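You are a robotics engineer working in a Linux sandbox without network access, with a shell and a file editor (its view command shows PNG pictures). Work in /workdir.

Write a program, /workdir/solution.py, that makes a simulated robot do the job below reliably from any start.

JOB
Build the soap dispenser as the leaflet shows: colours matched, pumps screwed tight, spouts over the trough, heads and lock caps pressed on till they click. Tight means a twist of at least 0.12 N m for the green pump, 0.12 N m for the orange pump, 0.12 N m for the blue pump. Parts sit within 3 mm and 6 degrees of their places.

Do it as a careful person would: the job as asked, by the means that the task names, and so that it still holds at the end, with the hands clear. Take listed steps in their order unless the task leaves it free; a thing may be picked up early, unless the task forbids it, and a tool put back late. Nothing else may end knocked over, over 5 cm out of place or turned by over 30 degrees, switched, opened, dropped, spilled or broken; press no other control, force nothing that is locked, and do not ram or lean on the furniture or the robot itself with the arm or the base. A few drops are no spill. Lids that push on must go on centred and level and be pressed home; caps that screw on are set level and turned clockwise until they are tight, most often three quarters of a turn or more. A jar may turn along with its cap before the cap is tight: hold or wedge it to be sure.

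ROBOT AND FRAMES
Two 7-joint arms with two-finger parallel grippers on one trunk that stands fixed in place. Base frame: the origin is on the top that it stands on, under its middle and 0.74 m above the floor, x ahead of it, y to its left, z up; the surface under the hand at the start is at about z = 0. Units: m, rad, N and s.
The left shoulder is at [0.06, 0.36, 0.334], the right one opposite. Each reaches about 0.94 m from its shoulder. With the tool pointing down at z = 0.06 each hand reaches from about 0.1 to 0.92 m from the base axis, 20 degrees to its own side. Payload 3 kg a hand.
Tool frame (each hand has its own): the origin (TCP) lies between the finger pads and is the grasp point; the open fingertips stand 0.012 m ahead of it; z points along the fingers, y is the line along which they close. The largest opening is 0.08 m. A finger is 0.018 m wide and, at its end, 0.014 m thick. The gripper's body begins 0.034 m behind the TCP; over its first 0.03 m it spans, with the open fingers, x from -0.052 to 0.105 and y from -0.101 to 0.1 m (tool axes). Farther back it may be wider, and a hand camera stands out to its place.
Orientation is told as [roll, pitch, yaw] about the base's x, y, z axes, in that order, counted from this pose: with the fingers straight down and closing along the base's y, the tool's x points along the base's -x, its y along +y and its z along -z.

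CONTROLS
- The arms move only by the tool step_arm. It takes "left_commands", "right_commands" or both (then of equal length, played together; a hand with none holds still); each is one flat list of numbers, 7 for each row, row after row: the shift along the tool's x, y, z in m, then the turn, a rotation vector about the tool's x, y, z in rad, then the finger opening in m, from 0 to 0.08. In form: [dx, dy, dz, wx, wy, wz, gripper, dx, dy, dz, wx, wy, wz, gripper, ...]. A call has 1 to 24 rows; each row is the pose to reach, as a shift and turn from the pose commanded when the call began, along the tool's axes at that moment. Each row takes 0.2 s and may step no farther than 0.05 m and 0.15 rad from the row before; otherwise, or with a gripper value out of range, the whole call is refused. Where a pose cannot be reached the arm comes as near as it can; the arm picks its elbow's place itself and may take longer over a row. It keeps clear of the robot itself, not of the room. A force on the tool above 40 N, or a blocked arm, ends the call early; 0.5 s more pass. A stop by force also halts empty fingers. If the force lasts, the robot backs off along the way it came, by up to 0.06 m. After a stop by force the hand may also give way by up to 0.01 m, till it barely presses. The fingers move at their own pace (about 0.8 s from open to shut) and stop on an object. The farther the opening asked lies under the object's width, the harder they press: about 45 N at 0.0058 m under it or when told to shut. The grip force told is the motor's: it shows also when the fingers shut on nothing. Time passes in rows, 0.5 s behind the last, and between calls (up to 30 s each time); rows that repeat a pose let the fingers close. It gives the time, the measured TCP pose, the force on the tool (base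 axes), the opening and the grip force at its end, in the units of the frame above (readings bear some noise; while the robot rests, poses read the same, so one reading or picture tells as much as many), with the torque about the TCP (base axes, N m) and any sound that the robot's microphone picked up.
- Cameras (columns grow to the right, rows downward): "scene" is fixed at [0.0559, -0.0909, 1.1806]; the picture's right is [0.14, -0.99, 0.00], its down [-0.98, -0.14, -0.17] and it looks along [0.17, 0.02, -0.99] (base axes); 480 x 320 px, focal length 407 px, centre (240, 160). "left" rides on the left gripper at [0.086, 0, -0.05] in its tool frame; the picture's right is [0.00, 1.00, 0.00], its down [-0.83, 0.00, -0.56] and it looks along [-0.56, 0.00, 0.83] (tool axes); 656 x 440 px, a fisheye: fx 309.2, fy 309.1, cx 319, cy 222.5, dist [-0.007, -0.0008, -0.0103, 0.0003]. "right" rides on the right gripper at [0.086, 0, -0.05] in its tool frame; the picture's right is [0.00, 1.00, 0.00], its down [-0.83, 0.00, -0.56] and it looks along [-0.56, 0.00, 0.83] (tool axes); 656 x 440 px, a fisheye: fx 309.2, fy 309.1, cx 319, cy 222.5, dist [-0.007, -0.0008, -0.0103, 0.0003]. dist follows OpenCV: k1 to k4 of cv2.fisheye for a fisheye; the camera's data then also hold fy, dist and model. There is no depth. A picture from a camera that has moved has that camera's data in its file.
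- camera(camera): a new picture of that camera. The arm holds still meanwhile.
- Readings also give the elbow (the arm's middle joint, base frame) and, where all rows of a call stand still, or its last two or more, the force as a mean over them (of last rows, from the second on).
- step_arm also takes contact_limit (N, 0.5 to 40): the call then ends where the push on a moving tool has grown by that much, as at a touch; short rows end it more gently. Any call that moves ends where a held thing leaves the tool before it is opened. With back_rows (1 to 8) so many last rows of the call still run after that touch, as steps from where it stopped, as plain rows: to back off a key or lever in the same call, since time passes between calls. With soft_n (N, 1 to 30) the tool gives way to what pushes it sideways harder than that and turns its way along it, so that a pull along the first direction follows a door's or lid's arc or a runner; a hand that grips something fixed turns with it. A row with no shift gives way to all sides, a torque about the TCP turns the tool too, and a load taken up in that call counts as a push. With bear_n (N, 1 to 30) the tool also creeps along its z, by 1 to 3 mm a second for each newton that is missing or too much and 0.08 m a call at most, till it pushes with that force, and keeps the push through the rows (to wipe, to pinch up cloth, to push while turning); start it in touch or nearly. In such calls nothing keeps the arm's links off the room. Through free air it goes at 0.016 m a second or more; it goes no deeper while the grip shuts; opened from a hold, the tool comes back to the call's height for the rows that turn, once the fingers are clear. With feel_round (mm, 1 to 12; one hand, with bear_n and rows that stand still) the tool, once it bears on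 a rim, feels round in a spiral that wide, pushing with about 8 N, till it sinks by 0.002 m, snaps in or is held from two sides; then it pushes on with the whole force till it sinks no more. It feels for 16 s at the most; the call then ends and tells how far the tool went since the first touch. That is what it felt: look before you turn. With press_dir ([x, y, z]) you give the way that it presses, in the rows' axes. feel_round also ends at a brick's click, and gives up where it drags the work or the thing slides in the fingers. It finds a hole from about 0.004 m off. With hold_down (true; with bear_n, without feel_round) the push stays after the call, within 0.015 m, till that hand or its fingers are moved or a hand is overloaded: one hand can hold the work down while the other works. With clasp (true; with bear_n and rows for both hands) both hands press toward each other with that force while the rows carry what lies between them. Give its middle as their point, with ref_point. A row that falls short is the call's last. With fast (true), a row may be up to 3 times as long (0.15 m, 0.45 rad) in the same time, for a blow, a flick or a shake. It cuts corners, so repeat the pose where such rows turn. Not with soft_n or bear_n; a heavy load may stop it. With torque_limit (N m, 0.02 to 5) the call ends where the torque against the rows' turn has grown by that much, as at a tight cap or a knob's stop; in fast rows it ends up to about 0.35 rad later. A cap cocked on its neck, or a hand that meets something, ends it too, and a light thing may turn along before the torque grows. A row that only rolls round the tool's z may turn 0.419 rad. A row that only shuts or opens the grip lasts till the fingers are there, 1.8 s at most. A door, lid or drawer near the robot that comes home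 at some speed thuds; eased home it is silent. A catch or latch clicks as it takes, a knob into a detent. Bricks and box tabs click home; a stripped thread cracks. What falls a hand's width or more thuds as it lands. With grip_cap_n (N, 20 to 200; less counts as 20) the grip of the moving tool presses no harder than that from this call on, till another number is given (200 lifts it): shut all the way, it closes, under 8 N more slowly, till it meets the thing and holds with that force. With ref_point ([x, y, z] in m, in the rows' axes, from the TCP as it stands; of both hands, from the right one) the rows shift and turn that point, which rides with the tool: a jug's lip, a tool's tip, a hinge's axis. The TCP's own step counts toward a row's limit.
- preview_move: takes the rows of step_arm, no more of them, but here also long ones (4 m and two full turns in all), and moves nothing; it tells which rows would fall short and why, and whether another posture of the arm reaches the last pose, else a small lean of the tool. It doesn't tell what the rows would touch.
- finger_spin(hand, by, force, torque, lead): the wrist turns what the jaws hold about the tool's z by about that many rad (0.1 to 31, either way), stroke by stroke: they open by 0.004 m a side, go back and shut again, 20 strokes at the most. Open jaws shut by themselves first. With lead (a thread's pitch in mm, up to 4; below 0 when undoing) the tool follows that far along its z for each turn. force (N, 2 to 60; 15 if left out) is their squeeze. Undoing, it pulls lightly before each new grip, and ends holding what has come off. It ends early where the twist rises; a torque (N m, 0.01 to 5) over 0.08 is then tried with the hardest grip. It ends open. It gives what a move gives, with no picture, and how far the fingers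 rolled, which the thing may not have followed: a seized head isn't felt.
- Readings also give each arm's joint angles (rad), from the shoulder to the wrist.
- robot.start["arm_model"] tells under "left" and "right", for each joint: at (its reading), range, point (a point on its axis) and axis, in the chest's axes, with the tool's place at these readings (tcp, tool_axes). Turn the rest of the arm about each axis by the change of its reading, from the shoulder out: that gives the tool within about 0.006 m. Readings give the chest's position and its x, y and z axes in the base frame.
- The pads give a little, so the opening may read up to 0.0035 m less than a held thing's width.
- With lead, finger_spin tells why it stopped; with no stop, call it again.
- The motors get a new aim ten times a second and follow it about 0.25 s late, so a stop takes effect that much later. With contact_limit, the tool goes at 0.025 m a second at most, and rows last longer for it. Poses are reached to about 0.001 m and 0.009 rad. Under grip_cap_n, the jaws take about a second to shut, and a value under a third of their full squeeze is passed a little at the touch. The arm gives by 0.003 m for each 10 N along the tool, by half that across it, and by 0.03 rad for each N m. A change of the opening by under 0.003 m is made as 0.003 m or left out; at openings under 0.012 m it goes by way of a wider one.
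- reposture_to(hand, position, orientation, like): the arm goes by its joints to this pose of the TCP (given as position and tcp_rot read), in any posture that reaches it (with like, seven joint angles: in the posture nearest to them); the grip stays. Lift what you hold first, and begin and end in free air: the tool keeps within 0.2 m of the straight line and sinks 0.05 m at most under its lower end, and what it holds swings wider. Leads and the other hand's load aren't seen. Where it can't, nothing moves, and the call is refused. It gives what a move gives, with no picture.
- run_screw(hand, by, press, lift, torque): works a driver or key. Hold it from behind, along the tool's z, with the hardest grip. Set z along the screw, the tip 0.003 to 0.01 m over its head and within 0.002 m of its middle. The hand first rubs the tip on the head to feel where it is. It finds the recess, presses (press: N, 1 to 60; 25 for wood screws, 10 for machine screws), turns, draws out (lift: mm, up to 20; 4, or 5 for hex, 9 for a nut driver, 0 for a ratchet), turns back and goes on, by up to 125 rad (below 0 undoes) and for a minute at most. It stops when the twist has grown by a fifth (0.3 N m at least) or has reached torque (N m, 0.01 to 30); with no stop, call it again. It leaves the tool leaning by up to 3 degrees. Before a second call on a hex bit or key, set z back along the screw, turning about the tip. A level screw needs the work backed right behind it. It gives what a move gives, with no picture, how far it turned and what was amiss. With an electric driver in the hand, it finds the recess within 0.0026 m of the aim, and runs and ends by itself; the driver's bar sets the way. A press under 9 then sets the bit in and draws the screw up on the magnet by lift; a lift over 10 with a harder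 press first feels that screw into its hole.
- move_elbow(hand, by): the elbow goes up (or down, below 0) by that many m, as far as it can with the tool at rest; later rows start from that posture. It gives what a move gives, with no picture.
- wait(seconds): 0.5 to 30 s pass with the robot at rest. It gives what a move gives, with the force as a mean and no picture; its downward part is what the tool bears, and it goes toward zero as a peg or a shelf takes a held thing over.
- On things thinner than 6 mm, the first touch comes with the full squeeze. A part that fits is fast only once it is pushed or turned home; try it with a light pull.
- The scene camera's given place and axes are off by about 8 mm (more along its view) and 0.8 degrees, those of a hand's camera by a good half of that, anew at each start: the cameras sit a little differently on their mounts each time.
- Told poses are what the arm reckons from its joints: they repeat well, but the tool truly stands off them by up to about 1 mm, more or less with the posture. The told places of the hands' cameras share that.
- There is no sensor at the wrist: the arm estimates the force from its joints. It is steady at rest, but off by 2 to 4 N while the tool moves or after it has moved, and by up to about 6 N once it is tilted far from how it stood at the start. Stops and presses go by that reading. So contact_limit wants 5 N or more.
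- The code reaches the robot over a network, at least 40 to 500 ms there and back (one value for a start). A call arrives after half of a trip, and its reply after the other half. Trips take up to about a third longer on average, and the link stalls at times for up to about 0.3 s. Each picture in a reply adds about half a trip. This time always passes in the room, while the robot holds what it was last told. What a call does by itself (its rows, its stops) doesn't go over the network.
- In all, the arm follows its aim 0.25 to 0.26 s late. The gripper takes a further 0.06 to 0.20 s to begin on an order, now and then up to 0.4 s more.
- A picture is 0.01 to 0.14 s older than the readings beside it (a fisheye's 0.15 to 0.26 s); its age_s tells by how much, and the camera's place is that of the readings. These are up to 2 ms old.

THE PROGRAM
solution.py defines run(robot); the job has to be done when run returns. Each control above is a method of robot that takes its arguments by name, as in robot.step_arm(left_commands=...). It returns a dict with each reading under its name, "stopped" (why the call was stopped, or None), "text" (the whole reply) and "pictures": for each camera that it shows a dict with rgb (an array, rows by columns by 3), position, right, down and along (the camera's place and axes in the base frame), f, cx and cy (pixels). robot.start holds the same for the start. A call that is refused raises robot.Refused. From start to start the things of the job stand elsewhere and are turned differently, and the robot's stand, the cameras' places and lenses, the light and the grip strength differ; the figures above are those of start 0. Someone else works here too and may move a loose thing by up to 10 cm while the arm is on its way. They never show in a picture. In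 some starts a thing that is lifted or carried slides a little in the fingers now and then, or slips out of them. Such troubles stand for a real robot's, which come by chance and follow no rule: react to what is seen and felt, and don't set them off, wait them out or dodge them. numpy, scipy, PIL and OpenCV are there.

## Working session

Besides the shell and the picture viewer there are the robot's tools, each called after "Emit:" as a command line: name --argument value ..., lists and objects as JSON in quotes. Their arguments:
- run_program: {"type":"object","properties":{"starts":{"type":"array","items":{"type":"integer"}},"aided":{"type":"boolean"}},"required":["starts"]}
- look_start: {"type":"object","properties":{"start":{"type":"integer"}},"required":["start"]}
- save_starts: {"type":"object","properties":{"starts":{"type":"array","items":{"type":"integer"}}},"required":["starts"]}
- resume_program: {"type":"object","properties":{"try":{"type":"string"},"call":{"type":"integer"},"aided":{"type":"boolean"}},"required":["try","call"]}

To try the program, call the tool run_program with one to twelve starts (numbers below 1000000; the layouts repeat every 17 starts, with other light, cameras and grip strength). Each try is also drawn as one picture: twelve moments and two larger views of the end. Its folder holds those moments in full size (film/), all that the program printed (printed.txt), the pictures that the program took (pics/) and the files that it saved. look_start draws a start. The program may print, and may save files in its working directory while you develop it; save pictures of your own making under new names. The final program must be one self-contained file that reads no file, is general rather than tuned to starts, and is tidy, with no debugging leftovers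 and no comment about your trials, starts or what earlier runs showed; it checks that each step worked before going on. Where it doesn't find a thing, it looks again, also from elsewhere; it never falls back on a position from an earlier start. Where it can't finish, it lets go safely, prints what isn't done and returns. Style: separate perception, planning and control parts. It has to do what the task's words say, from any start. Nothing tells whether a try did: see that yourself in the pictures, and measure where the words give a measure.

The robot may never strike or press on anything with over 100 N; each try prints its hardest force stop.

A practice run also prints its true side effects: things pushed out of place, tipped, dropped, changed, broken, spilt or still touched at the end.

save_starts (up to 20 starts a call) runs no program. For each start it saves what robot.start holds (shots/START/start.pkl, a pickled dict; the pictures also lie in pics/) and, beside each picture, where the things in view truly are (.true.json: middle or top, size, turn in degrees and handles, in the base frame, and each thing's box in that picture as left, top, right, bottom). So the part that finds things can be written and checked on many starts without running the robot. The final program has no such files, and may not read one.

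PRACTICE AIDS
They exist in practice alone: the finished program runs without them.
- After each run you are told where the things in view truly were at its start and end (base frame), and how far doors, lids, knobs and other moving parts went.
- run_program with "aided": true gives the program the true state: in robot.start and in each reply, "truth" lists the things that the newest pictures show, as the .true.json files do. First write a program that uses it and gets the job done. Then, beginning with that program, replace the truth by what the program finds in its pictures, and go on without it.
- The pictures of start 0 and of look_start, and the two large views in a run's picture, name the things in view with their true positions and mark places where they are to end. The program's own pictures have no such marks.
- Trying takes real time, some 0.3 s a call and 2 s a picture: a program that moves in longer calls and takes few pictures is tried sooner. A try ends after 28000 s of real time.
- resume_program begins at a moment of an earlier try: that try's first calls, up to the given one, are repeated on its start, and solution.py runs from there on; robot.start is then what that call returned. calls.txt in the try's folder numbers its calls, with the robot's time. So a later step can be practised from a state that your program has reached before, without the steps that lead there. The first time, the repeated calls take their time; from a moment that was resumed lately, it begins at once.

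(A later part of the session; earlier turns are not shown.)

```bash
cd /workdir; cat src/e_view.py
```

```text
# ======================================================================================
# Perception: pictures and the fit of shapes to their edges
# ======================================================================================

# Logarithms of red and of blue over green, counted from those of the table top.
TINTS = {"table": (0, 0), "green": (-0.22, -0.35), "orange": (0.52, -0.66), "blue": (-0.34, 0.4),
         "wood": (0.26, -0.16), "grey": (0.11, 0.09)}
CLASSES = [*TINTS, "glare", "known"]


def likeness(tints, name):
    """From 0 to 1: how much nearer the tints lie to the named one than to any other."""
    away = {key: np.hypot(tints[..., 0] - red, tints[..., 1] - blue) for key, (red, blue) in TINTS.items()}
    own = away.pop(name)
    other = np.min(list(away.values()), 0)
    return np.clip(0.5 + (other - own) / (other + own), 0, 1)


@dataclass
class Camera:
    """What is learnt about a hand camera: its pose in the tool's frame and the tint in which it shows the table."""
    mount: np.ndarray
    table_tint: np.ndarray


class View:
    """One picture of a hand camera, with the state of the robot and the boxes round its load at that moment."""

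    def __init__(self, picture, tool, opening, camera, balls, load=None):
        self.size = np.array(picture["rgb"].shape[1::-1])
        self.focal = np.array([picture["f"], picture.get("fy", picture["f"])])
        self.centre = np.array([picture["cx"], picture["cy"]])
        self.distortion = picture["dist"]
        self.tool, self.camera, self.balls = tool, camera, balls
        self.hand = Boxes.joined([fingers(opening).grown(1.5 * MM), PALM[:1]])
        self.loaded_hand = Boxes.joined([self.hand, load.grown(MM)]) if load else self.hand
        rgb = picture["rgb"].astype(np.float32) + 4
        self.image = cv2.GaussianBlur(16 * np.sqrt(rgb), (0, 0), 0.6)
        logs = np.log(cv2.GaussianBlur(rgb, (0, 0), 0.8))
        self.raw_tint = logs[..., ::2] - logs[..., 1:2]
        usual = cv2.medianBlur(cv2.cvtColor(picture["rgb"], cv2.COLOR_RGB2GRAY), 71)
        usual = np.log(np.maximum(usual, np.percentile(usual, 75), dtype=np.float32) + 4)
        self.glare = np.clip((logs[..., 1] - usual - 0.15) / 0.15, 0, 1)

    @property
    def pose(self):
        return self.tool @ self.camera.mount

    def likeness(self, pixels, name):
        """From 0 to 1: how well the pixels agree with a colour. Glare washes out any colour."""
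        return np.maximum(likeness(sample(self.raw_tint, pixels) - self.camera.table_tint, name), 0.6 * sample(self.glare, pixels))

    def pixels(self, rays):
        """Where directions in the camera's frame lie in the fisheye picture."""
        radius = np.hypot(rays[..., 0], rays[..., 1]) + 1e-12
        angle = np.arctan2(radius, rays[..., 2])
        bent = angle * np.polyval([*self.distortion[::-1], 1], np.minimum(angle, 1.3) ** 2)
        return rays[..., :2] * (bent / radius)[..., None] * self.focal + self.centre

    def project(self, points):
        return self.pixels(apply(inverse(self.pose), points))

    def within(self, pixels, border=4):
        return ((np.linalg.norm(pixels - self.centre, axis=-1) < 1.03 * self.focal[0] - border)
                & np.all((pixels > border) & (pixels < self.size - 1 - border), -1))

    def hidden(self, points, scenery=(), of_load=False):
        """Which points lie behind the robot or behind one of the things."""
        eye = self.pose[:3, 3]
        rays, depth = unit(points - eye), np.linalg.norm(points - eye, axis=1)
        near, far, _ = (self.hand if of_load else self.loaded_hand).at(self.tool).depths(eye, rays)
        hidden = np.any((near < far) & (near > 0) & (near < depth), 0)
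        centres, radii = self.balls[:, :3] - eye, self.balls[:, 3]
        along = rays @ centres.T
        hidden |= np.any((along > radii) & (along < depth[:, None]) & (np.sum(centres ** 2, 1) - along ** 2 < radii ** 2), 1)
        for thing in scenery:
            near, far, _ = thing.kind.shape.outline.at(thing.pose).depths(eye, rays)
            crossing = np.flatnonzero((near[0] < np.minimum(far[0], depth)) & ~hidden)
            if len(crossing):
                local = inverse(thing.pose)
                first = thing.kind.shape.cast(apply(local, eye), rays[crossing] @ local[:3, :3].T)[0]
                hidden[crossing] = first < depth[crossing] - 1.5 * MM
        return hidden

    def clear(self):
        """Mask of the pixels that show the room and not the robot or the rim of the lens."""
        pixels = 4.0 * np.stack(np.meshgrid(*map(np.arange, self.size // 4)), -1) + 1.5
        bent = (pixels - self.centre) / self.focal
        angle = np.linalg.norm(bent, axis=-1, keepdims=True)
        rays = np.concatenate([unit(bent) * np.sin(angle), np.cos(angle)], -1)
        clear = self.within(pixels) & ~self.hidden(apply(self.pose, 3 * rays.reshape(-1, 3))).reshape(pixels.shape[:2])
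        return cv2.resize(ndimage.binary_erosion(clear).astype(np.float32), tuple(self.size))

    def classes(self):
        """Each clear pixel's share in each of the tints, from 0 to 255."""
        tints = self.raw_tint - self.camera.table_tint
        shares = {name: likeness(tints, name) for name in TINTS}
        shares["glare"] = shares["table"] * self.glare
        shares["table"] -= shares["glare"]
        shares["known"] = np.zeros_like(self.glare)
        shares = np.stack([shares[name] for name in CLASSES], -1)
        return (255 * self.clear[..., None] * shares / shares.sum(-1, keepdims=True)).astype(np.uint8)


def sample(image, pixels):
    flat = pixels.reshape(-1, 2).astype(np.float32)
    rows = np.resize(flat, (len(flat) // 1024 + 1, 1024, 2))
    values = cv2.remap(image, rows, None, cv2.INTER_LINEAR).reshape((-1,) + image.shape[2:])
    return values[:len(flat)].reshape(pixels.shape[:-1] + image.shape[2:])


class EdgeScan:
    """The picture's contrast across each visible edge point of a thing, over a range of pixels to both sides."""

    STEP = 0.5
    FAINT = 1.5

    def __init__(self, thing, place, view, scenery, reach):
        self.view = view
        shape, pixel = thing.kind.shape, 1 / view.focal[0]
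        to_camera = inverse(view.pose) @ place
        eye = inverse(to_camera)[:3, 3]
        points, tangents = shape.edges(eye)
        depth, rays = np.linalg.norm(points - eye, axis=1), unit(points - eye)
        across = np.cross(rays, tangents)
        shown = (np.linalg.norm(across, axis=1) > 0.25) & view.within(view.pixels(apply(to_camera, points)))
        across = unit(across)
        depths, upward, coloured = np.swapaxes([shape.cast(eye, rays + side * pixel * across) for side in (1, -1)], 0, 1)
        outline = np.isinf(depths).any(0)
        beyond = np.minimum(depths, 9) - depth
        slant = 2 * MM + 0.012 * np.sqrt(depth)
        shown &= (beyond.min(0) > -slant) & (np.abs(beyond).min(0) < slant)
        shown &= (upward[0] != upward[1]) | (coloured[0] != coloured[1]) | (np.abs(beyond[0] - beyond[1]) > slant)
        for side in (-1, 1):
            beside = points[shown] + side * 2 * pixel * (across * depth[:, None])[shown]
            shown[shown] = ~view.hidden(apply(place, beside), scenery, thing.in_hand)
        brighter = np.where(upward[0] != upward[1], upward[0] - upward[1], np.sign(beyond[1] - beyond[0]) * upward[0])
        brighter = (brighter * thing.kind.matte * ~outline * coloured.all(0))[shown, None]

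        self.points = apply(place, points[shown])
        self.pull = (across / (depth * pixel)[:, None])[shown] @ place[:3, :3].T
        steps = np.arange(-math.ceil(reach) - 3, math.ceil(reach) + 3.1, self.STEP)
        self.offsets = steps[4:-4]
        rays, across = (vectors[shown] @ to_camera[:3, :3].T for vectors in (rays, across))
        lines = rays[:, None] + pixel * steps[:, None] * across[:, None]
        along = pixel * np.cross(across, rays)[:, None]
        profile = np.mean([sample(view.image, view.pixels(lines + shift * along)) for shift in (-1.5, 0, 1.5)], 0)
        slope = profile[:, 5:-3] - profile[:, 3:-5]
        self.contrast = np.where(brighter != 0, np.maximum(0, slope.sum(2) * brighter / math.sqrt(3)),
                                 np.linalg.norm(slope, axis=2))
        self.trust = np.ones_like(self.contrast)
        if thing.colour:
            alike = view.likeness(view.pixels(lines), thing.colour)
            for seen, wanted in zip((alike[:, 8:], alike[:, :-8]), coloured[:, shown, None]):
                self.trust *= np.where(wanted, 0.05 + 0.95 * seen, 1 - 0.8 * seen)

    def jacobian(self, pivot):
        """Pixels that each edge point moves across its edge for a small shift and turn in the pivot's frame."""
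        points, pull = apply(inverse(pivot), self.points), self.pull @ pivot[:3, :3]
        return np.c_[pull, np.cross(points, pull)]

    def score(self, moves, blur):
        """Contrast under the edges for each column of moves."""
        soft = self.trust * np.sqrt(np.maximum(self.contrast - self.FAINT, 0))
        soft = ndimage.gaussian_filter1d(soft, blur / self.STEP, axis=1)
        index = np.clip(np.round((moves - self.offsets[0]) / self.STEP).astype(int), 0, len(self.offsets) - 1)
        return np.take_along_axis(soft, index, 1).sum(0)

    def peaks(self, expected, window):
        """Offset of the likeliest edge near the expected one at each point, and its weight."""
        before, here, after = self.contrast[:, :-2], self.contrast[:, 1:-1], self.contrast[:, 2:]
        nearness = np.exp(-0.5 * ((self.offsets[1:-1] - expected[:, None]) / window) ** 2)
        merit = (here >= after) & (here > before) & (here > self.FAINT)
        merit = merit * np.minimum(here, 15 + 0.2 * here) * nearness * self.trust[:, 1:-1]
        best, each = merit.argmax(1), np.arange(len(merit))
        a, b, c = before[each, best], here[each, best], after[each, best]
        offset = self.offsets[1 + best] + 0.5 * self.STEP * (a - c) / np.minimum(a - 2 * b + c, -1e-6)
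        return offset, np.minimum(b / 8, 1) * self.trust[each, 1 + best] * (merit[each, best] > 0)


@dataclass
class Fit:
    pose: np.ndarray
    support: float   # share of the visible edge points that lie on an edge of the pictures
    count: int       # number of visible edge points

    @property
    def weight(self):
        """The support, less where it rests on few points."""
        return self.support * self.count / (self.count + 25)


def settle(scans, jacobian, move, drift, window):
    """Robust least squares for the move (in units of its spread) that lays the edges on those of the pictures."""
    cuts = np.cumsum([len(scan.points) for scan in scans])[:-1]
    found = [scan.peaks(expected, window) for scan, expected in zip(scans, np.split(jacobian @ move, cuts))]
    offsets, strength = (np.concatenate(column) for column in zip(*found))
    for _ in range(6):
        weights = strength / (1 + ((offsets - jacobian @ move) / (0.15 + 0.25 * window)) ** 2)
        weighted = jacobian.T * weights
        move = np.linalg.solve(weighted @ jacobian + np.eye(len(move)), weighted @ offsets - drift)
    return move, (strength > 0.15) & (np.abs(offsets - jacobian @ move) < 0.9)


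def search(scans, jacobians, reach):
    """The move (in units of its spread) with the most contrast under the edges: at random, then axis by axis."""
    def best_of(moves, blur):
        scores = sum(scan.score(jacobian @ moves, max(0.7, blur)) for scan, jacobian in zip(scans, jacobians))
        return moves[:, np.argmax(scores - 0.15 * np.sum(moves ** 2, 0))]

    trials = np.c_[np.zeros(6), np.random.default_rng(0).normal(size=(6, 1200))]
    move = best_of(trials, reach / 15)
    move = best_of(move[:, None] + 0.3 * trials, reach / 40)
    for axis in (0, 1, 2, 3, 4, 5) * 2:
        moves = np.tile(move[:, None], 122)
        moves[axis, 1:] = np.linspace(-3, 3, 121)
        move = best_of(moves, 0.7)
    return move


def support_of(agreed, pulls):
    """The share of edge points that agree, where those that fix the thing lengthwise count as much as those across."""
    weights = unit(pulls)[:, :2] ** 2
    shares = (agreed @ weights + 3 * agreed.mean()) / (weights.sum(0) + 3)
    return float(np.sqrt(shares.prod()))


def scan_group(thing, place, riders, views, scenery, reach):
    """Edge scans of a thing at the place and of the things that ride on it."""
    group = [replace(thing, pose=place)] + [replace(rider, pose=place @ inverse(thing.pose) @ rider.pose) for rider in riders]
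    return [EdgeScan(member, member.pose, view, [other for other in [*scenery, *group] if other is not member], reach)
            for member in group for view in views]


def fit(thing, guess, views, play, scenery=(), pivot=None, riders=()):
    """Pose of a thing near the guess that best explains the views. The play is told in the pivot's frame."""
    pivot = guess if pivot is None else pivot
    drift, place = np.zeros(6), guess
    for stage, window in enumerate((2.0, 1.6, 1.1)):
        scans = scan_group(thing, place, riders, views, scenery, 4)
        jacobians = [scan.jacobian(pivot) * play for scan in scans]
        jacobian, move = np.vstack(jacobians), np.zeros(6)
        if len(jacobian) < 12:
            return Fit(guess, 0.0, 0)
        reach = min(60, 2.8 * np.linalg.norm(jacobian, axis=1).max())
        if stage == 0 and reach > 4:
            scans = scan_group(thing, place, riders, views, scenery, reach)
            move = search(scans, jacobians, reach)
        move, agreed = settle(scans, jacobian, move, drift, window)
        drift += move
        place = pivot @ pose(*np.split(drift * play, 2)) @ inverse(pivot) @ guess
    return Fit(place, support_of(agreed, np.vstack([scan.pull for scan in scans]) @ pivot[:3, :3]), len(agreed))


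def calibrate(thing, guess, views, scenery):
    """The true mount of the views' camera, found together with the pose of a thing that they all show."""
    camera = views[0].camera
    play = np.r_[spread(6, 6, 1.5, 0.3, 0.3, 2), spread(5, 5, 10, 0.7, 0.7, 0.7)]
    told, drift, place = camera.mount, np.zeros(12), guess
    alone = [fit(thing, guess, [view], spread(6, 6, 7, 0.7, 0.7, 1.5), scenery) for view in views]
    for stage, window in enumerate((3.0, 2.2, 1.6, 1.1, 1.1)):
        scans = [EdgeScan(thing, place, view, scenery, 30 if stage == 0 else 5) for view in views]
        jacobians = [np.c_[scan.jacobian(guess), -scan.jacobian(scan.view.pose)] * play for scan in scans]
        jacobian, move = np.vstack(jacobians), np.zeros(12)
        if stage == 0:
            steps = [inverse(guess) @ found.pose for found in alone]
            seen = np.concatenate([scan.jacobian(guess) @ np.r_[step[:3, 3], turn_of(step)] for scan, step in zip(scans, steps)])
            for _ in range(8):
                weighted = jacobian.T / (1 + (seen - jacobian @ move) ** 2)
                move = np.linalg.solve(weighted @ jacobian + np.eye(12), weighted @ seen)
        move, agreed = settle(scans, jacobian, move, drift, window)
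        drift += move
        steps = np.split(drift * play, 4)
        place = guess @ pose(*steps[:2])
        camera.mount = told @ pose(*steps[2:])
    mount, camera.mount = camera.mount, told
    return Fit(place, float(agreed.mean()), len(agreed)), mount
```

```bash
cd /workdir; cat src/f_find.py
```

```text
# ======================================================================================
# Perception: finding things on the table
# ======================================================================================

LIKELY = 0.38   # support from which a thing counts as being where it was thought to be


def table_tint(views):
    """The commonest tint that the views show on the table in front of the robot."""
    points = np.stack(np.meshgrid(np.arange(0.1, 0.6, 0.004), np.arange(-0.45, 0.45, 0.004), [0.0]), -1).reshape(-1, 3)
    tints = np.vstack([sample(view.raw_tint, pixels)[sample(view.clear, pixels) > 0.99]
                       for view in views for pixels in [view.project(points)]])
    tint = np.median(tints, 0)
    for radius in (0.1, 0.06, 0.04, 0.03, 0.03):
        tint = tints[np.linalg.norm(tints - tint, axis=1) < radius].mean(0)
    return tint


def top_heights(kind, place, cells):
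    """Height of a thing's top over each of the table's points; minus infinity beside the thing."""
    eye, local = np.r_[place[:2, 3], 50], inverse(place)
    rays = unit(np.c_[cells.reshape(-1, 2), np.zeros(cells.size // 2)] - eye)
    depths = kind.shape.cast(apply(local, eye), rays @ local[:3, :3].T)[0]
    return (eye[2] + depths * rays[:, 2]).reshape(cells.shape[:-1])


class Survey:
    """What several views show of a part of the table, laid on level planes and seen from above."""

    CELL = 2.5 * MM
    LAYER = 3 * MM

    def __init__(self, views, low=(-0.15, -0.95), high=(0.85, 1.05)):
        self.views = views
        self.classes = [view.classes() for view in views]
        self.cells = np.stack(np.meshgrid(*(np.arange(a, b, self.CELL) for a, b in zip(low, high)), indexing="ij"), -1)
        self.layers = {}
        self.known = []
        self.seated = []

    def erase(self, boxes, tints):
        """Takes out of the views what is explained by boxes with these tints."""
        corners = boxes.grown(2 * MM).corners()
        for view, classes in zip(self.views, self.classes):
            mask = np.zeros(classes.shape[:2], np.uint8)
            for box in corners:
                if view.within(view.project(box), -60).any():
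                    seams = view.project(np.linspace(box[:, None], box, 3).reshape(-1, 3))
                    cv2.fillConvexPoly(mask, cv2.convexHull(seams.round().astype(np.int32)), 1)
            mask = cv2.dilate(mask, np.ones((3, 3))) > 0
            erased = classes[mask] * np.isin(CLASSES, tints)
            classes[mask] -= erased
            classes[mask, -1] += erased.sum(1, dtype=np.uint8)
        self.layers.clear()

    def window(self, point, reach):
        """The part of the survey that lies round a point."""
        window = copy.copy(self)
        steps = np.arange(-reach, reach, self.CELL)
        window.cells, window.layers = point[:2] + np.stack(np.meshgrid(steps, steps, indexing="ij"), -1), {}
        return window

    def know(self, things):
        for thing in things:
            self.erase(thing.hull, [thing.tint, "grey", "glare"] + ["wood"] * (thing.tint == "orange"))
            self.known.append(thing)

    def layer(self, height):
        """For each tint, the share of the views that show it at each point of the plane. Near views count more."""
        height = round(height / self.LAYER) * self.LAYER
        if height not in self.layers:
            points = np.dstack([self.cells, np.full(self.cells.shape[:2], height)]).astype(np.float32)
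            shown = 0
            for view, classes in zip(self.views, self.classes):
                rays = apply(inverse(view.pose).astype(np.float32), points)
                pixels, weight = view.pixels(rays).astype(np.float32), np.sum(rays ** 2, -1, keepdims=True) ** -1.5
                shown += weight / 255 * cv2.remap(classes, pixels, None, cv2.INTER_LINEAR)
            self.layers[height] = dict(zip(CLASSES, np.moveaxis(shown / (shown[..., :-1].sum(-1, keepdims=True) + 0.3), -1, 0)))
        return self.layers[height]

    def table(self):
        """Where the table ends: its least and its greatest x and y."""
        shown = self.layer(0)["table"] > 0.6
        xs, ys = self.cells[:, 0, 0], self.cells[0, :, 1]
        ends = []
        for places, shares, low in ((xs, shown[:, abs(ys) < 0.5].mean(1), 0), (ys, shown[(xs > 0.1) & (xs < 0.7)].mean(0), -0.4)):
            bare = places[shares < 0.08]
            ends.append((bare[bare < low].max(initial=places[0]), bare[bare > 0.45].min(initial=places[-1])))
        return np.transpose(ends)

    def matches(self, thing, rest, count=2, yaws=None):
        """The poses at which the footprint of the thing, resting so, best matches its tint; each with its score."""
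        kind = thing.kind
        low, high = kind.shape.outline.at(rest).bounds()
        reach = math.hypot(*np.maximum(-low[0], high[0])[:2])
        half = math.ceil(reach / self.CELL) + 6
        steps = self.CELL * np.arange(-3 * half, 3 * half + 1) / 3
        tops = top_heights(kind, rest, np.stack(np.meshgrid(steps, steps, indexing="ij"), -1))
        level = apply(rest, (0, 0, kind.level * MM))[2]
        inside = (tops > -MM) & (tops < level + 65 * MM)
        away = ndimage.distance_transform_edt(~inside) * self.CELL / 3
        around = (away > 2 * MM) & (away < 11 * MM) & np.isinf(tops)
        template = cv2.blur(9 * (inside / inside.sum() - around / around.sum()), (3, 3))

        layer = self.layer(level)
        evidence = np.maximum(layer[thing.tint] + 0.7 * layer["glare"] - layer["table"], 0)
        if yaws is None:
            period = 2 * math.pi / kind.turns
            yaws = [0] if kind.turns == ROUND else np.arange(0, period, max(3 * MM / reach, 0.03))
        best, best_yaw = np.full(evidence.shape, -1.0, np.float32), np.zeros(evidence.shape)
        for yaw in yaws:
            turn = cv2.getRotationMatrix2D((3 * half, 3 * half), math.degrees(yaw), 1)
            scores = cv2.filter2D(evidence, -1, cv2.warpAffine(template, turn, template.shape)[::3, ::3],
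                                  borderType=cv2.BORDER_CONSTANT)
            best_yaw[scores > best] = yaw
            best = np.maximum(best, scores)
        peaks = np.argwhere((best == ndimage.maximum_filter(best, 9)) & (best > 0.08))
        peaks = sorted(map(tuple, peaks), key=lambda peak: -best[peak])[:count]
        return [(float(best[peak]), planar(*self.cells[peak], 0, best_yaw[peak]) @ rest) for peak in peaks]

    def shows(self, thing, place):
        """The share of the thing's tint along its middle line, were it at the place."""
        low, high = thing.kind.shape.outline.bounds()
        points = apply(place, np.linspace((0.8 * low[0, 0], 0, 0), (0.8 * high[0, 0], 0, 0), 12))
        layer = self.layer(place[2, 3] + thing.kind.level * MM)[thing.tint]
        return ndimage.map_coordinates(layer, ((points[:, :2] - self.cells[0, 0]) / self.CELL).T, order=1).mean()

    def nearest(self, place, count=4):
        """The views that show a place best."""
        point = apply(place, [(0, 0, 0.01)])
        views = [view for view in self.views if view.within(view.project(point))[0] and not view.hidden(point, self.known)[0]]
        return sorted(views, key=lambda view: distance(view.pose, place))[:count] or self.views[:1]

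    def fit(self, thing, place, shift=3):
        return fit_resting(thing, place, self.nearest(place), shift, self.known, self.seated if thing.kind is STAND else ())

    def find(self, thing):
        """The likeliest fit of the thing anywhere in the survey, or None."""
        matches = [match for rest in thing.kind.rests for match in self.matches(thing, rest, 5)]
        belief, best = 0.0, None
        for score, place in sorted(matches, key=lambda match: -match[0]):
            for twin in thing.kind.twins if 0.6 * math.sqrt(score) > belief else ():
                found = self.fit(thing, upright(place) @ planar(yaw=twin) @ inverse(upright(place)) @ place)
                if math.sqrt(score) * found.support ** 2 > belief:
                    belief, best = math.sqrt(score) * found.support ** 2, found
        return best

    def tumbled(self, thing):
        """The pose, turned any way, with the most of the thing's tint in it and the least beside it. Bred from random poses."""
        layers = [self.layer(height) for height in np.arange(0, CLUTTER + 0.03, self.LAYER)]
        volume = np.dstack([(layer[thing.tint] - layer["table"]) / (1 + layer["known"]) for layer in layers])
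        origin, voxel = np.r_[self.cells[0, 0], 0], np.array([self.CELL, self.CELL, self.LAYER])
        middle = thing.kind.shape.outline.poses[0]
        edges = apply(inverse(middle), RANDOM.permutation(thing.kind.shape.points)[:70])
        outward = np.sign(edges) * (np.abs(edges) > thing.kind.shape.outline.halves - 3 * MM)
        body = np.vstack([edges - 1.5 * MM * outward, edges + 6 * MM * outward])
        weights = np.r_[np.ones(len(edges)), -0.6 * outward.any(1)] / len(edges)
        odds = np.maximum(volume, 0.001).ravel().astype(float) ** 4
        centres = origin + voxel * np.transpose(np.unravel_index(RANDOM.choice(len(odds), 12000, p=odds / odds.sum()), volume.shape))
        turns = (Rotation.from_rotvec(RANDOM.uniform(-math.pi, math.pi, (12000, 1)) * (0, 0, 1))
                 * Rotation.from_rotvec(RANDOM.normal(size=(12000, 3)) * RANDOM.uniform(0, 1, (12000, 1)) * (1.6, 0.6, 0)))
        for step in MM * np.array([8, 6, 5, 4, 3, 2, 1.5, 1, 0.7, 0]):
            points = centres[:, None] + body @ turns.as_matrix().swapaxes(1, 2)
            fill = ndimage.map_coordinates(volume, ((points - origin) / voxel).T, order=1, mode="nearest").T @ weights
            lowest = points[:, :len(edges), 2].min(1)
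            parents = np.repeat(np.argsort(np.maximum(-50 * lowest, np.minimum(5 * lowest, 0.1)) - fill)[:150], 30)
            steps = step * RANDOM.normal(size=(len(parents), 6)) * RANDOM.uniform(0, 1, (len(parents), 1))
            centres = centres[parents] + steps[:, :3]
            turns = turns[parents] * Rotation.from_rotvec(steps[:, 3:] / levers(thing))
        return pose(centres[0], turns[0].as_rotvec()) @ inverse(middle)

    def lettering(self, place):
        """How much whiter a plate at the place is where its lettering belongs than it would be upside down."""
        total = 0.0
        for view in self.nearest(place):
            face = math.copysign(2 * MM, apply(inverse(place), view.pose[:3, 3])[1])
            rows = [apply(place, np.linspace((-0.016, face, z), (0.016, face, z), 24)) for z in (0.0107, 0.0217)]
            tints = [sample(view.raw_tint, view.project(row)) - view.camera.table_tint - TINTS["grey"] for row in rows]
            shown = ~view.hidden(rows[0], self.known) & ~view.hidden(rows[1], self.known)
            total += np.sum((np.linalg.norm(tints[0], axis=1) - np.linalg.norm(tints[1], axis=1))[shown])
        return total


def upright(place):
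    return planar(*place[:3, 3], yaw_of(place))


def levers(thing):
    """How far the thing reaches out from each of its three axes."""
    halves = thing.kind.shape.outline.halves[0]
    return np.maximum(np.roll(halves, 1), np.roll(halves, 2))


def turned_over(thing, place, turn):
    """The pose turned about the thing's middle."""
    middle = thing.kind.shape.outline.poses[0]
    return place @ middle @ pose(turn=turn) @ inverse(middle)


def fit_resting(thing, place, views, shift, scenery, riders=()):
    """Fit of a thing that may be off by that many millimetres. Its height and tilt are known, unless it lies askew."""
    turns = np.degrees(shift * MM / levers(thing)) + 0.2
    if thing.askew:
        return fit(thing, place, views, spread(shift, shift, shift, *turns), scenery, place @ thing.kind.shape.outline.poses[0])
    yaw = 0 if thing.kind.turns == ROUND else turns.min()
    found = fit(thing, place, views, spread(shift, shift, 0.5, 0, 0, yaw), scenery, upright(place), riders)
    return replace(found, pose=raised(found.pose, place[2, 3] - found.pose[2, 3]))


def survey_of(world, views):
    """A survey of the table without the robot and the leaflet."""
    survey = Survey(views, world.table[0] + 0.025, world.table[1] - 0.025)
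    survey.erase(ROBOT_FEET, ["grey", "glare"])
    survey.seated = world.seated
    if world.leaflet.pose is not None:
        survey.erase(world.leaflet.hull.grown(3 * MM), CLASSES[1:])
        survey.known.append(world.leaflet)
    return survey


def fit_leaflet(world, place, views):
    for shift in (10, 4):
        place = fit(world.leaflet, place, views, spread(shift, shift, 0.5, 0.3, 0.2, shift / 6), [], upright(place)).pose
    return place


def find_leaflet(world, views):
    """The leaflet leans at the back of the table and faces the robot."""
    matches = survey_of(world, views).matches(world.leaflet, LEAFLET.rests[0], 1, np.radians(np.arange(-160, -20, 2)))
    return fit_leaflet(world, matches[0][1], views) if matches else None


def find_fallen(world, survey, part):
    """Where a part lies that has fallen: anywhere in one of its usual ways, or askew near the place where it fell."""
    tumbled = survey.window(part.pose[:3, 3], 0.12 + levers(part).max()).tumbled(part)
    plain = survey.find(replace(part, askew=False))
    guesses = [turned_over(part, tumbled, (quarter * math.pi / 2, 0, 0)) for quarter in range(4)]
    guesses += [part.pose, world.goal(part)] + ([plain.pose] if plain else [])
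    found = max((survey.fit(part, guess, shift) for guess in guesses for shift in (2, 5)), key=lambda fitted: fitted.weight)
    for shift in (4, 3, 2, 1):
        found = max(found, survey.fit(part, found.pose, shift), key=lambda fitted: fitted.weight)
    if part.kind in (BAR, PLATE) and found.pose[2, 2] < -0.3:
        found.pose = turned_over(part, found.pose, (math.pi, 0, 0))
    if plain and plain.weight > found.weight - 0.07:
        found, part.askew = plain, False
    if part.kind is PLATE and survey.lettering(found.pose) < 0 and tilt_of(found.pose) > 0.2:
        found.pose = turned_over(part, found.pose, (0, math.pi, 0))
    return found


def find_again(world, survey, thing):
    """Where a thing is now: at its last known place if the views bear that out, or else where it matches best."""
    if thing.askew:
        return find_fallen(world, survey, thing)
    if thing.kind is PLATE and world.holder.pose is not None:
        slot = max((world.holder.pose @ slot for slot in HOLDER_SLOTS), key=lambda slot: survey.shows(thing, slot))
        if survey.shows(thing, slot) > 0.3:
            return Fit(slot, 1.0, 0)
    if thing.kind is HOLDER and thing.pose is None:
        def plates_in(strip):
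            return sum(survey.shows(plate, strip @ slot) for plate in world.of_kind(PLATE) for slot in HOLDER_SLOTS)

        strips = [place for _, place in survey.matches(thing, np.eye(4))]
        return survey.fit(thing, max(strips, key=plates_in)) if strips else None
    options = [] if thing.pose is None else [survey.fit(thing, thing.pose)]
    if not options or options[0].support < thing.kind.sure + 0.1:
        options.append(survey.find(thing))
    return max(filter(None, options), key=lambda found: found.support, default=None)


def sits(world, part, place):
    """Whether a part at the place is in its seat, if not yet pressed or screwed home."""
    goal = raised(world.goal(part, place), part.kind.proud / 2)
    corners = part.kind.shape.outline.corners()[0]
    off = apply(place, corners) - apply(goal, corners)
    return math.hypot(*off.mean(0)[:2]) < 3 * MM and np.abs(off[:, 2]).max() < part.kind.proud / 2 + 2.8 * MM


def carrier_of(world, part):
    """The fixture on which a part rests, if any."""
    if world.stand.pose is not None and sits(world, part, part.pose):
        return world.stand
    carrier = {PLATE: world.holder, PUMP: world.rack, HEAD: world.board, BAR: world.cradle}.get(part.kind)
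    if carrier and carrier.pose is not None and part.pose[2, 3] > 4 * MM:
        return carrier if carrier.kind.shape.outline.at(carrier.pose).gaps_to_points(part.pose[None, :3, 3]).min() < 5 * MM else None
    return None


def locate(world, views):
    """Finds all that is not seated, big things first. Returns the things about which the views leave doubt."""
    if world.leaflet.pose is not None:
        world.leaflet.pose = fit_leaflet(world, world.leaflet.pose, views)
    survey, doubtful = survey_of(world, views), []
    things = [thing for kind in (STAND, BAR, BOTTLE, PUMP, TROUGH, RACK, HOLDER, BOARD, PLATE, HEAD, CAP)
              for thing in world.of_kind(kind) if not thing.seated and not thing.in_hand]
    for thing in sorted(things, key=lambda thing: thing.askew):
        found = find_again(world, survey, thing)
        if found is None or found.support < thing.kind.sure:
            doubtful.append(thing)
        if found:
            world.move(thing, found.pose)
            survey.know([thing] + survey.seated * (thing is world.stand))
    bar = world.part(BAR)
    if bar.loose and not bar.askew and bar.pose[2, 3] > 6 * MM:
        world.cradle.pose = planar(*bar.pose[:2, 3], 0, yaw_of(bar.pose))
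    for part in world.parts:
        if part.loose:
            part.on = None if part in doubtful else carrier_of(world, part)
            if part.seated:
                part.pose, part.askew = world.goal(part, part.pose), False
    return doubtful


def relocate_stand(world, views):
    """Finds the stand near its last known place. Tells whether the views leave no doubt."""
    survey = survey_of(world, views).window(world.stand.pose[:3, 3], 0.28)
    survey.know(world.besides(world.stand, world.leaflet, *world.seated))
    found = find_again(world, survey, world.stand)
    if found.support > STAND.sure + 0.1:
        world.move(world.stand, found.pose)
    return found.support > STAND.sure + 0.1


# ======================================================================================
# Perception: close looks while at work
# ======================================================================================

def confirm(world, thing, views, shift):
    """Corrects the pose of a thing that may be off by some millimetres. Tells whether the views show it there."""
    riders = world.seated if thing is world.stand else []
    found = fit_resting(thing, thing.pose, views, shift, world.besides(thing, *riders), riders)
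    there = found.support > LIKELY and distance(found.pose, thing.pose) < 10 * MM
    if there:
        world.move(thing, found.pose)
    return there


def sighted(world, thing, views):
    """Like confirm, for a thing that was last seen from afar."""
    return confirm(world, thing, views, 3) and confirm(world, thing, views, 1)


def fit_in_hand(world, part, held, view):
    """The part's pose in the tool's frame: about where it was, unless the view clearly shows that it has slid."""
    pivot = upright(view.tool @ planar(yaw=math.pi / 2)) @ planar(yaw=math.pi / 2)
    place, give, blur = view.tool @ held, spread(*part.kind.give), spread(0.5, 0.4, 0.4, 0.4, 0.6, 0.6)
    steady, slid = (fit(part, place, [view], play, world.things, pivot) for play in (blur, np.maximum(blur, give)))
    scan = EdgeScan(part, steady.pose, view, world.things, 2)
    moves = np.sum(scan.pull * (apply(slid.pose @ inverse(steady.pose), scan.points) - scan.points), 1)
    found = slid if slid.support > steady.support + 0.08 and np.sum(np.abs(moves) > 3) > 2 else steady
    move = inverse(pivot) @ found.pose @ inverse(place) @ pivot
    move = pose(*np.split(np.r_[move[:3, 3], turn_of(move)] * (give > 0), 2))
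    return replace(found, pose=inverse(view.tool) @ pivot @ move @ inverse(pivot) @ place)


def fit_in_seat(world, part, view):
    """The fit of a part that should be in its seat, or None if the view does not show it there."""
    tilts = np.degrees(1.5 * MM / levers(part))
    found = fit(part, raised(part.pose, part.kind.proud / 2), [view], spread(0.7, 0.7, 2.5, *tilts[:2], 0.3), world.besides(part))
    return found if found.support > LIKELY and sits(world, part, found.pose) else None
```

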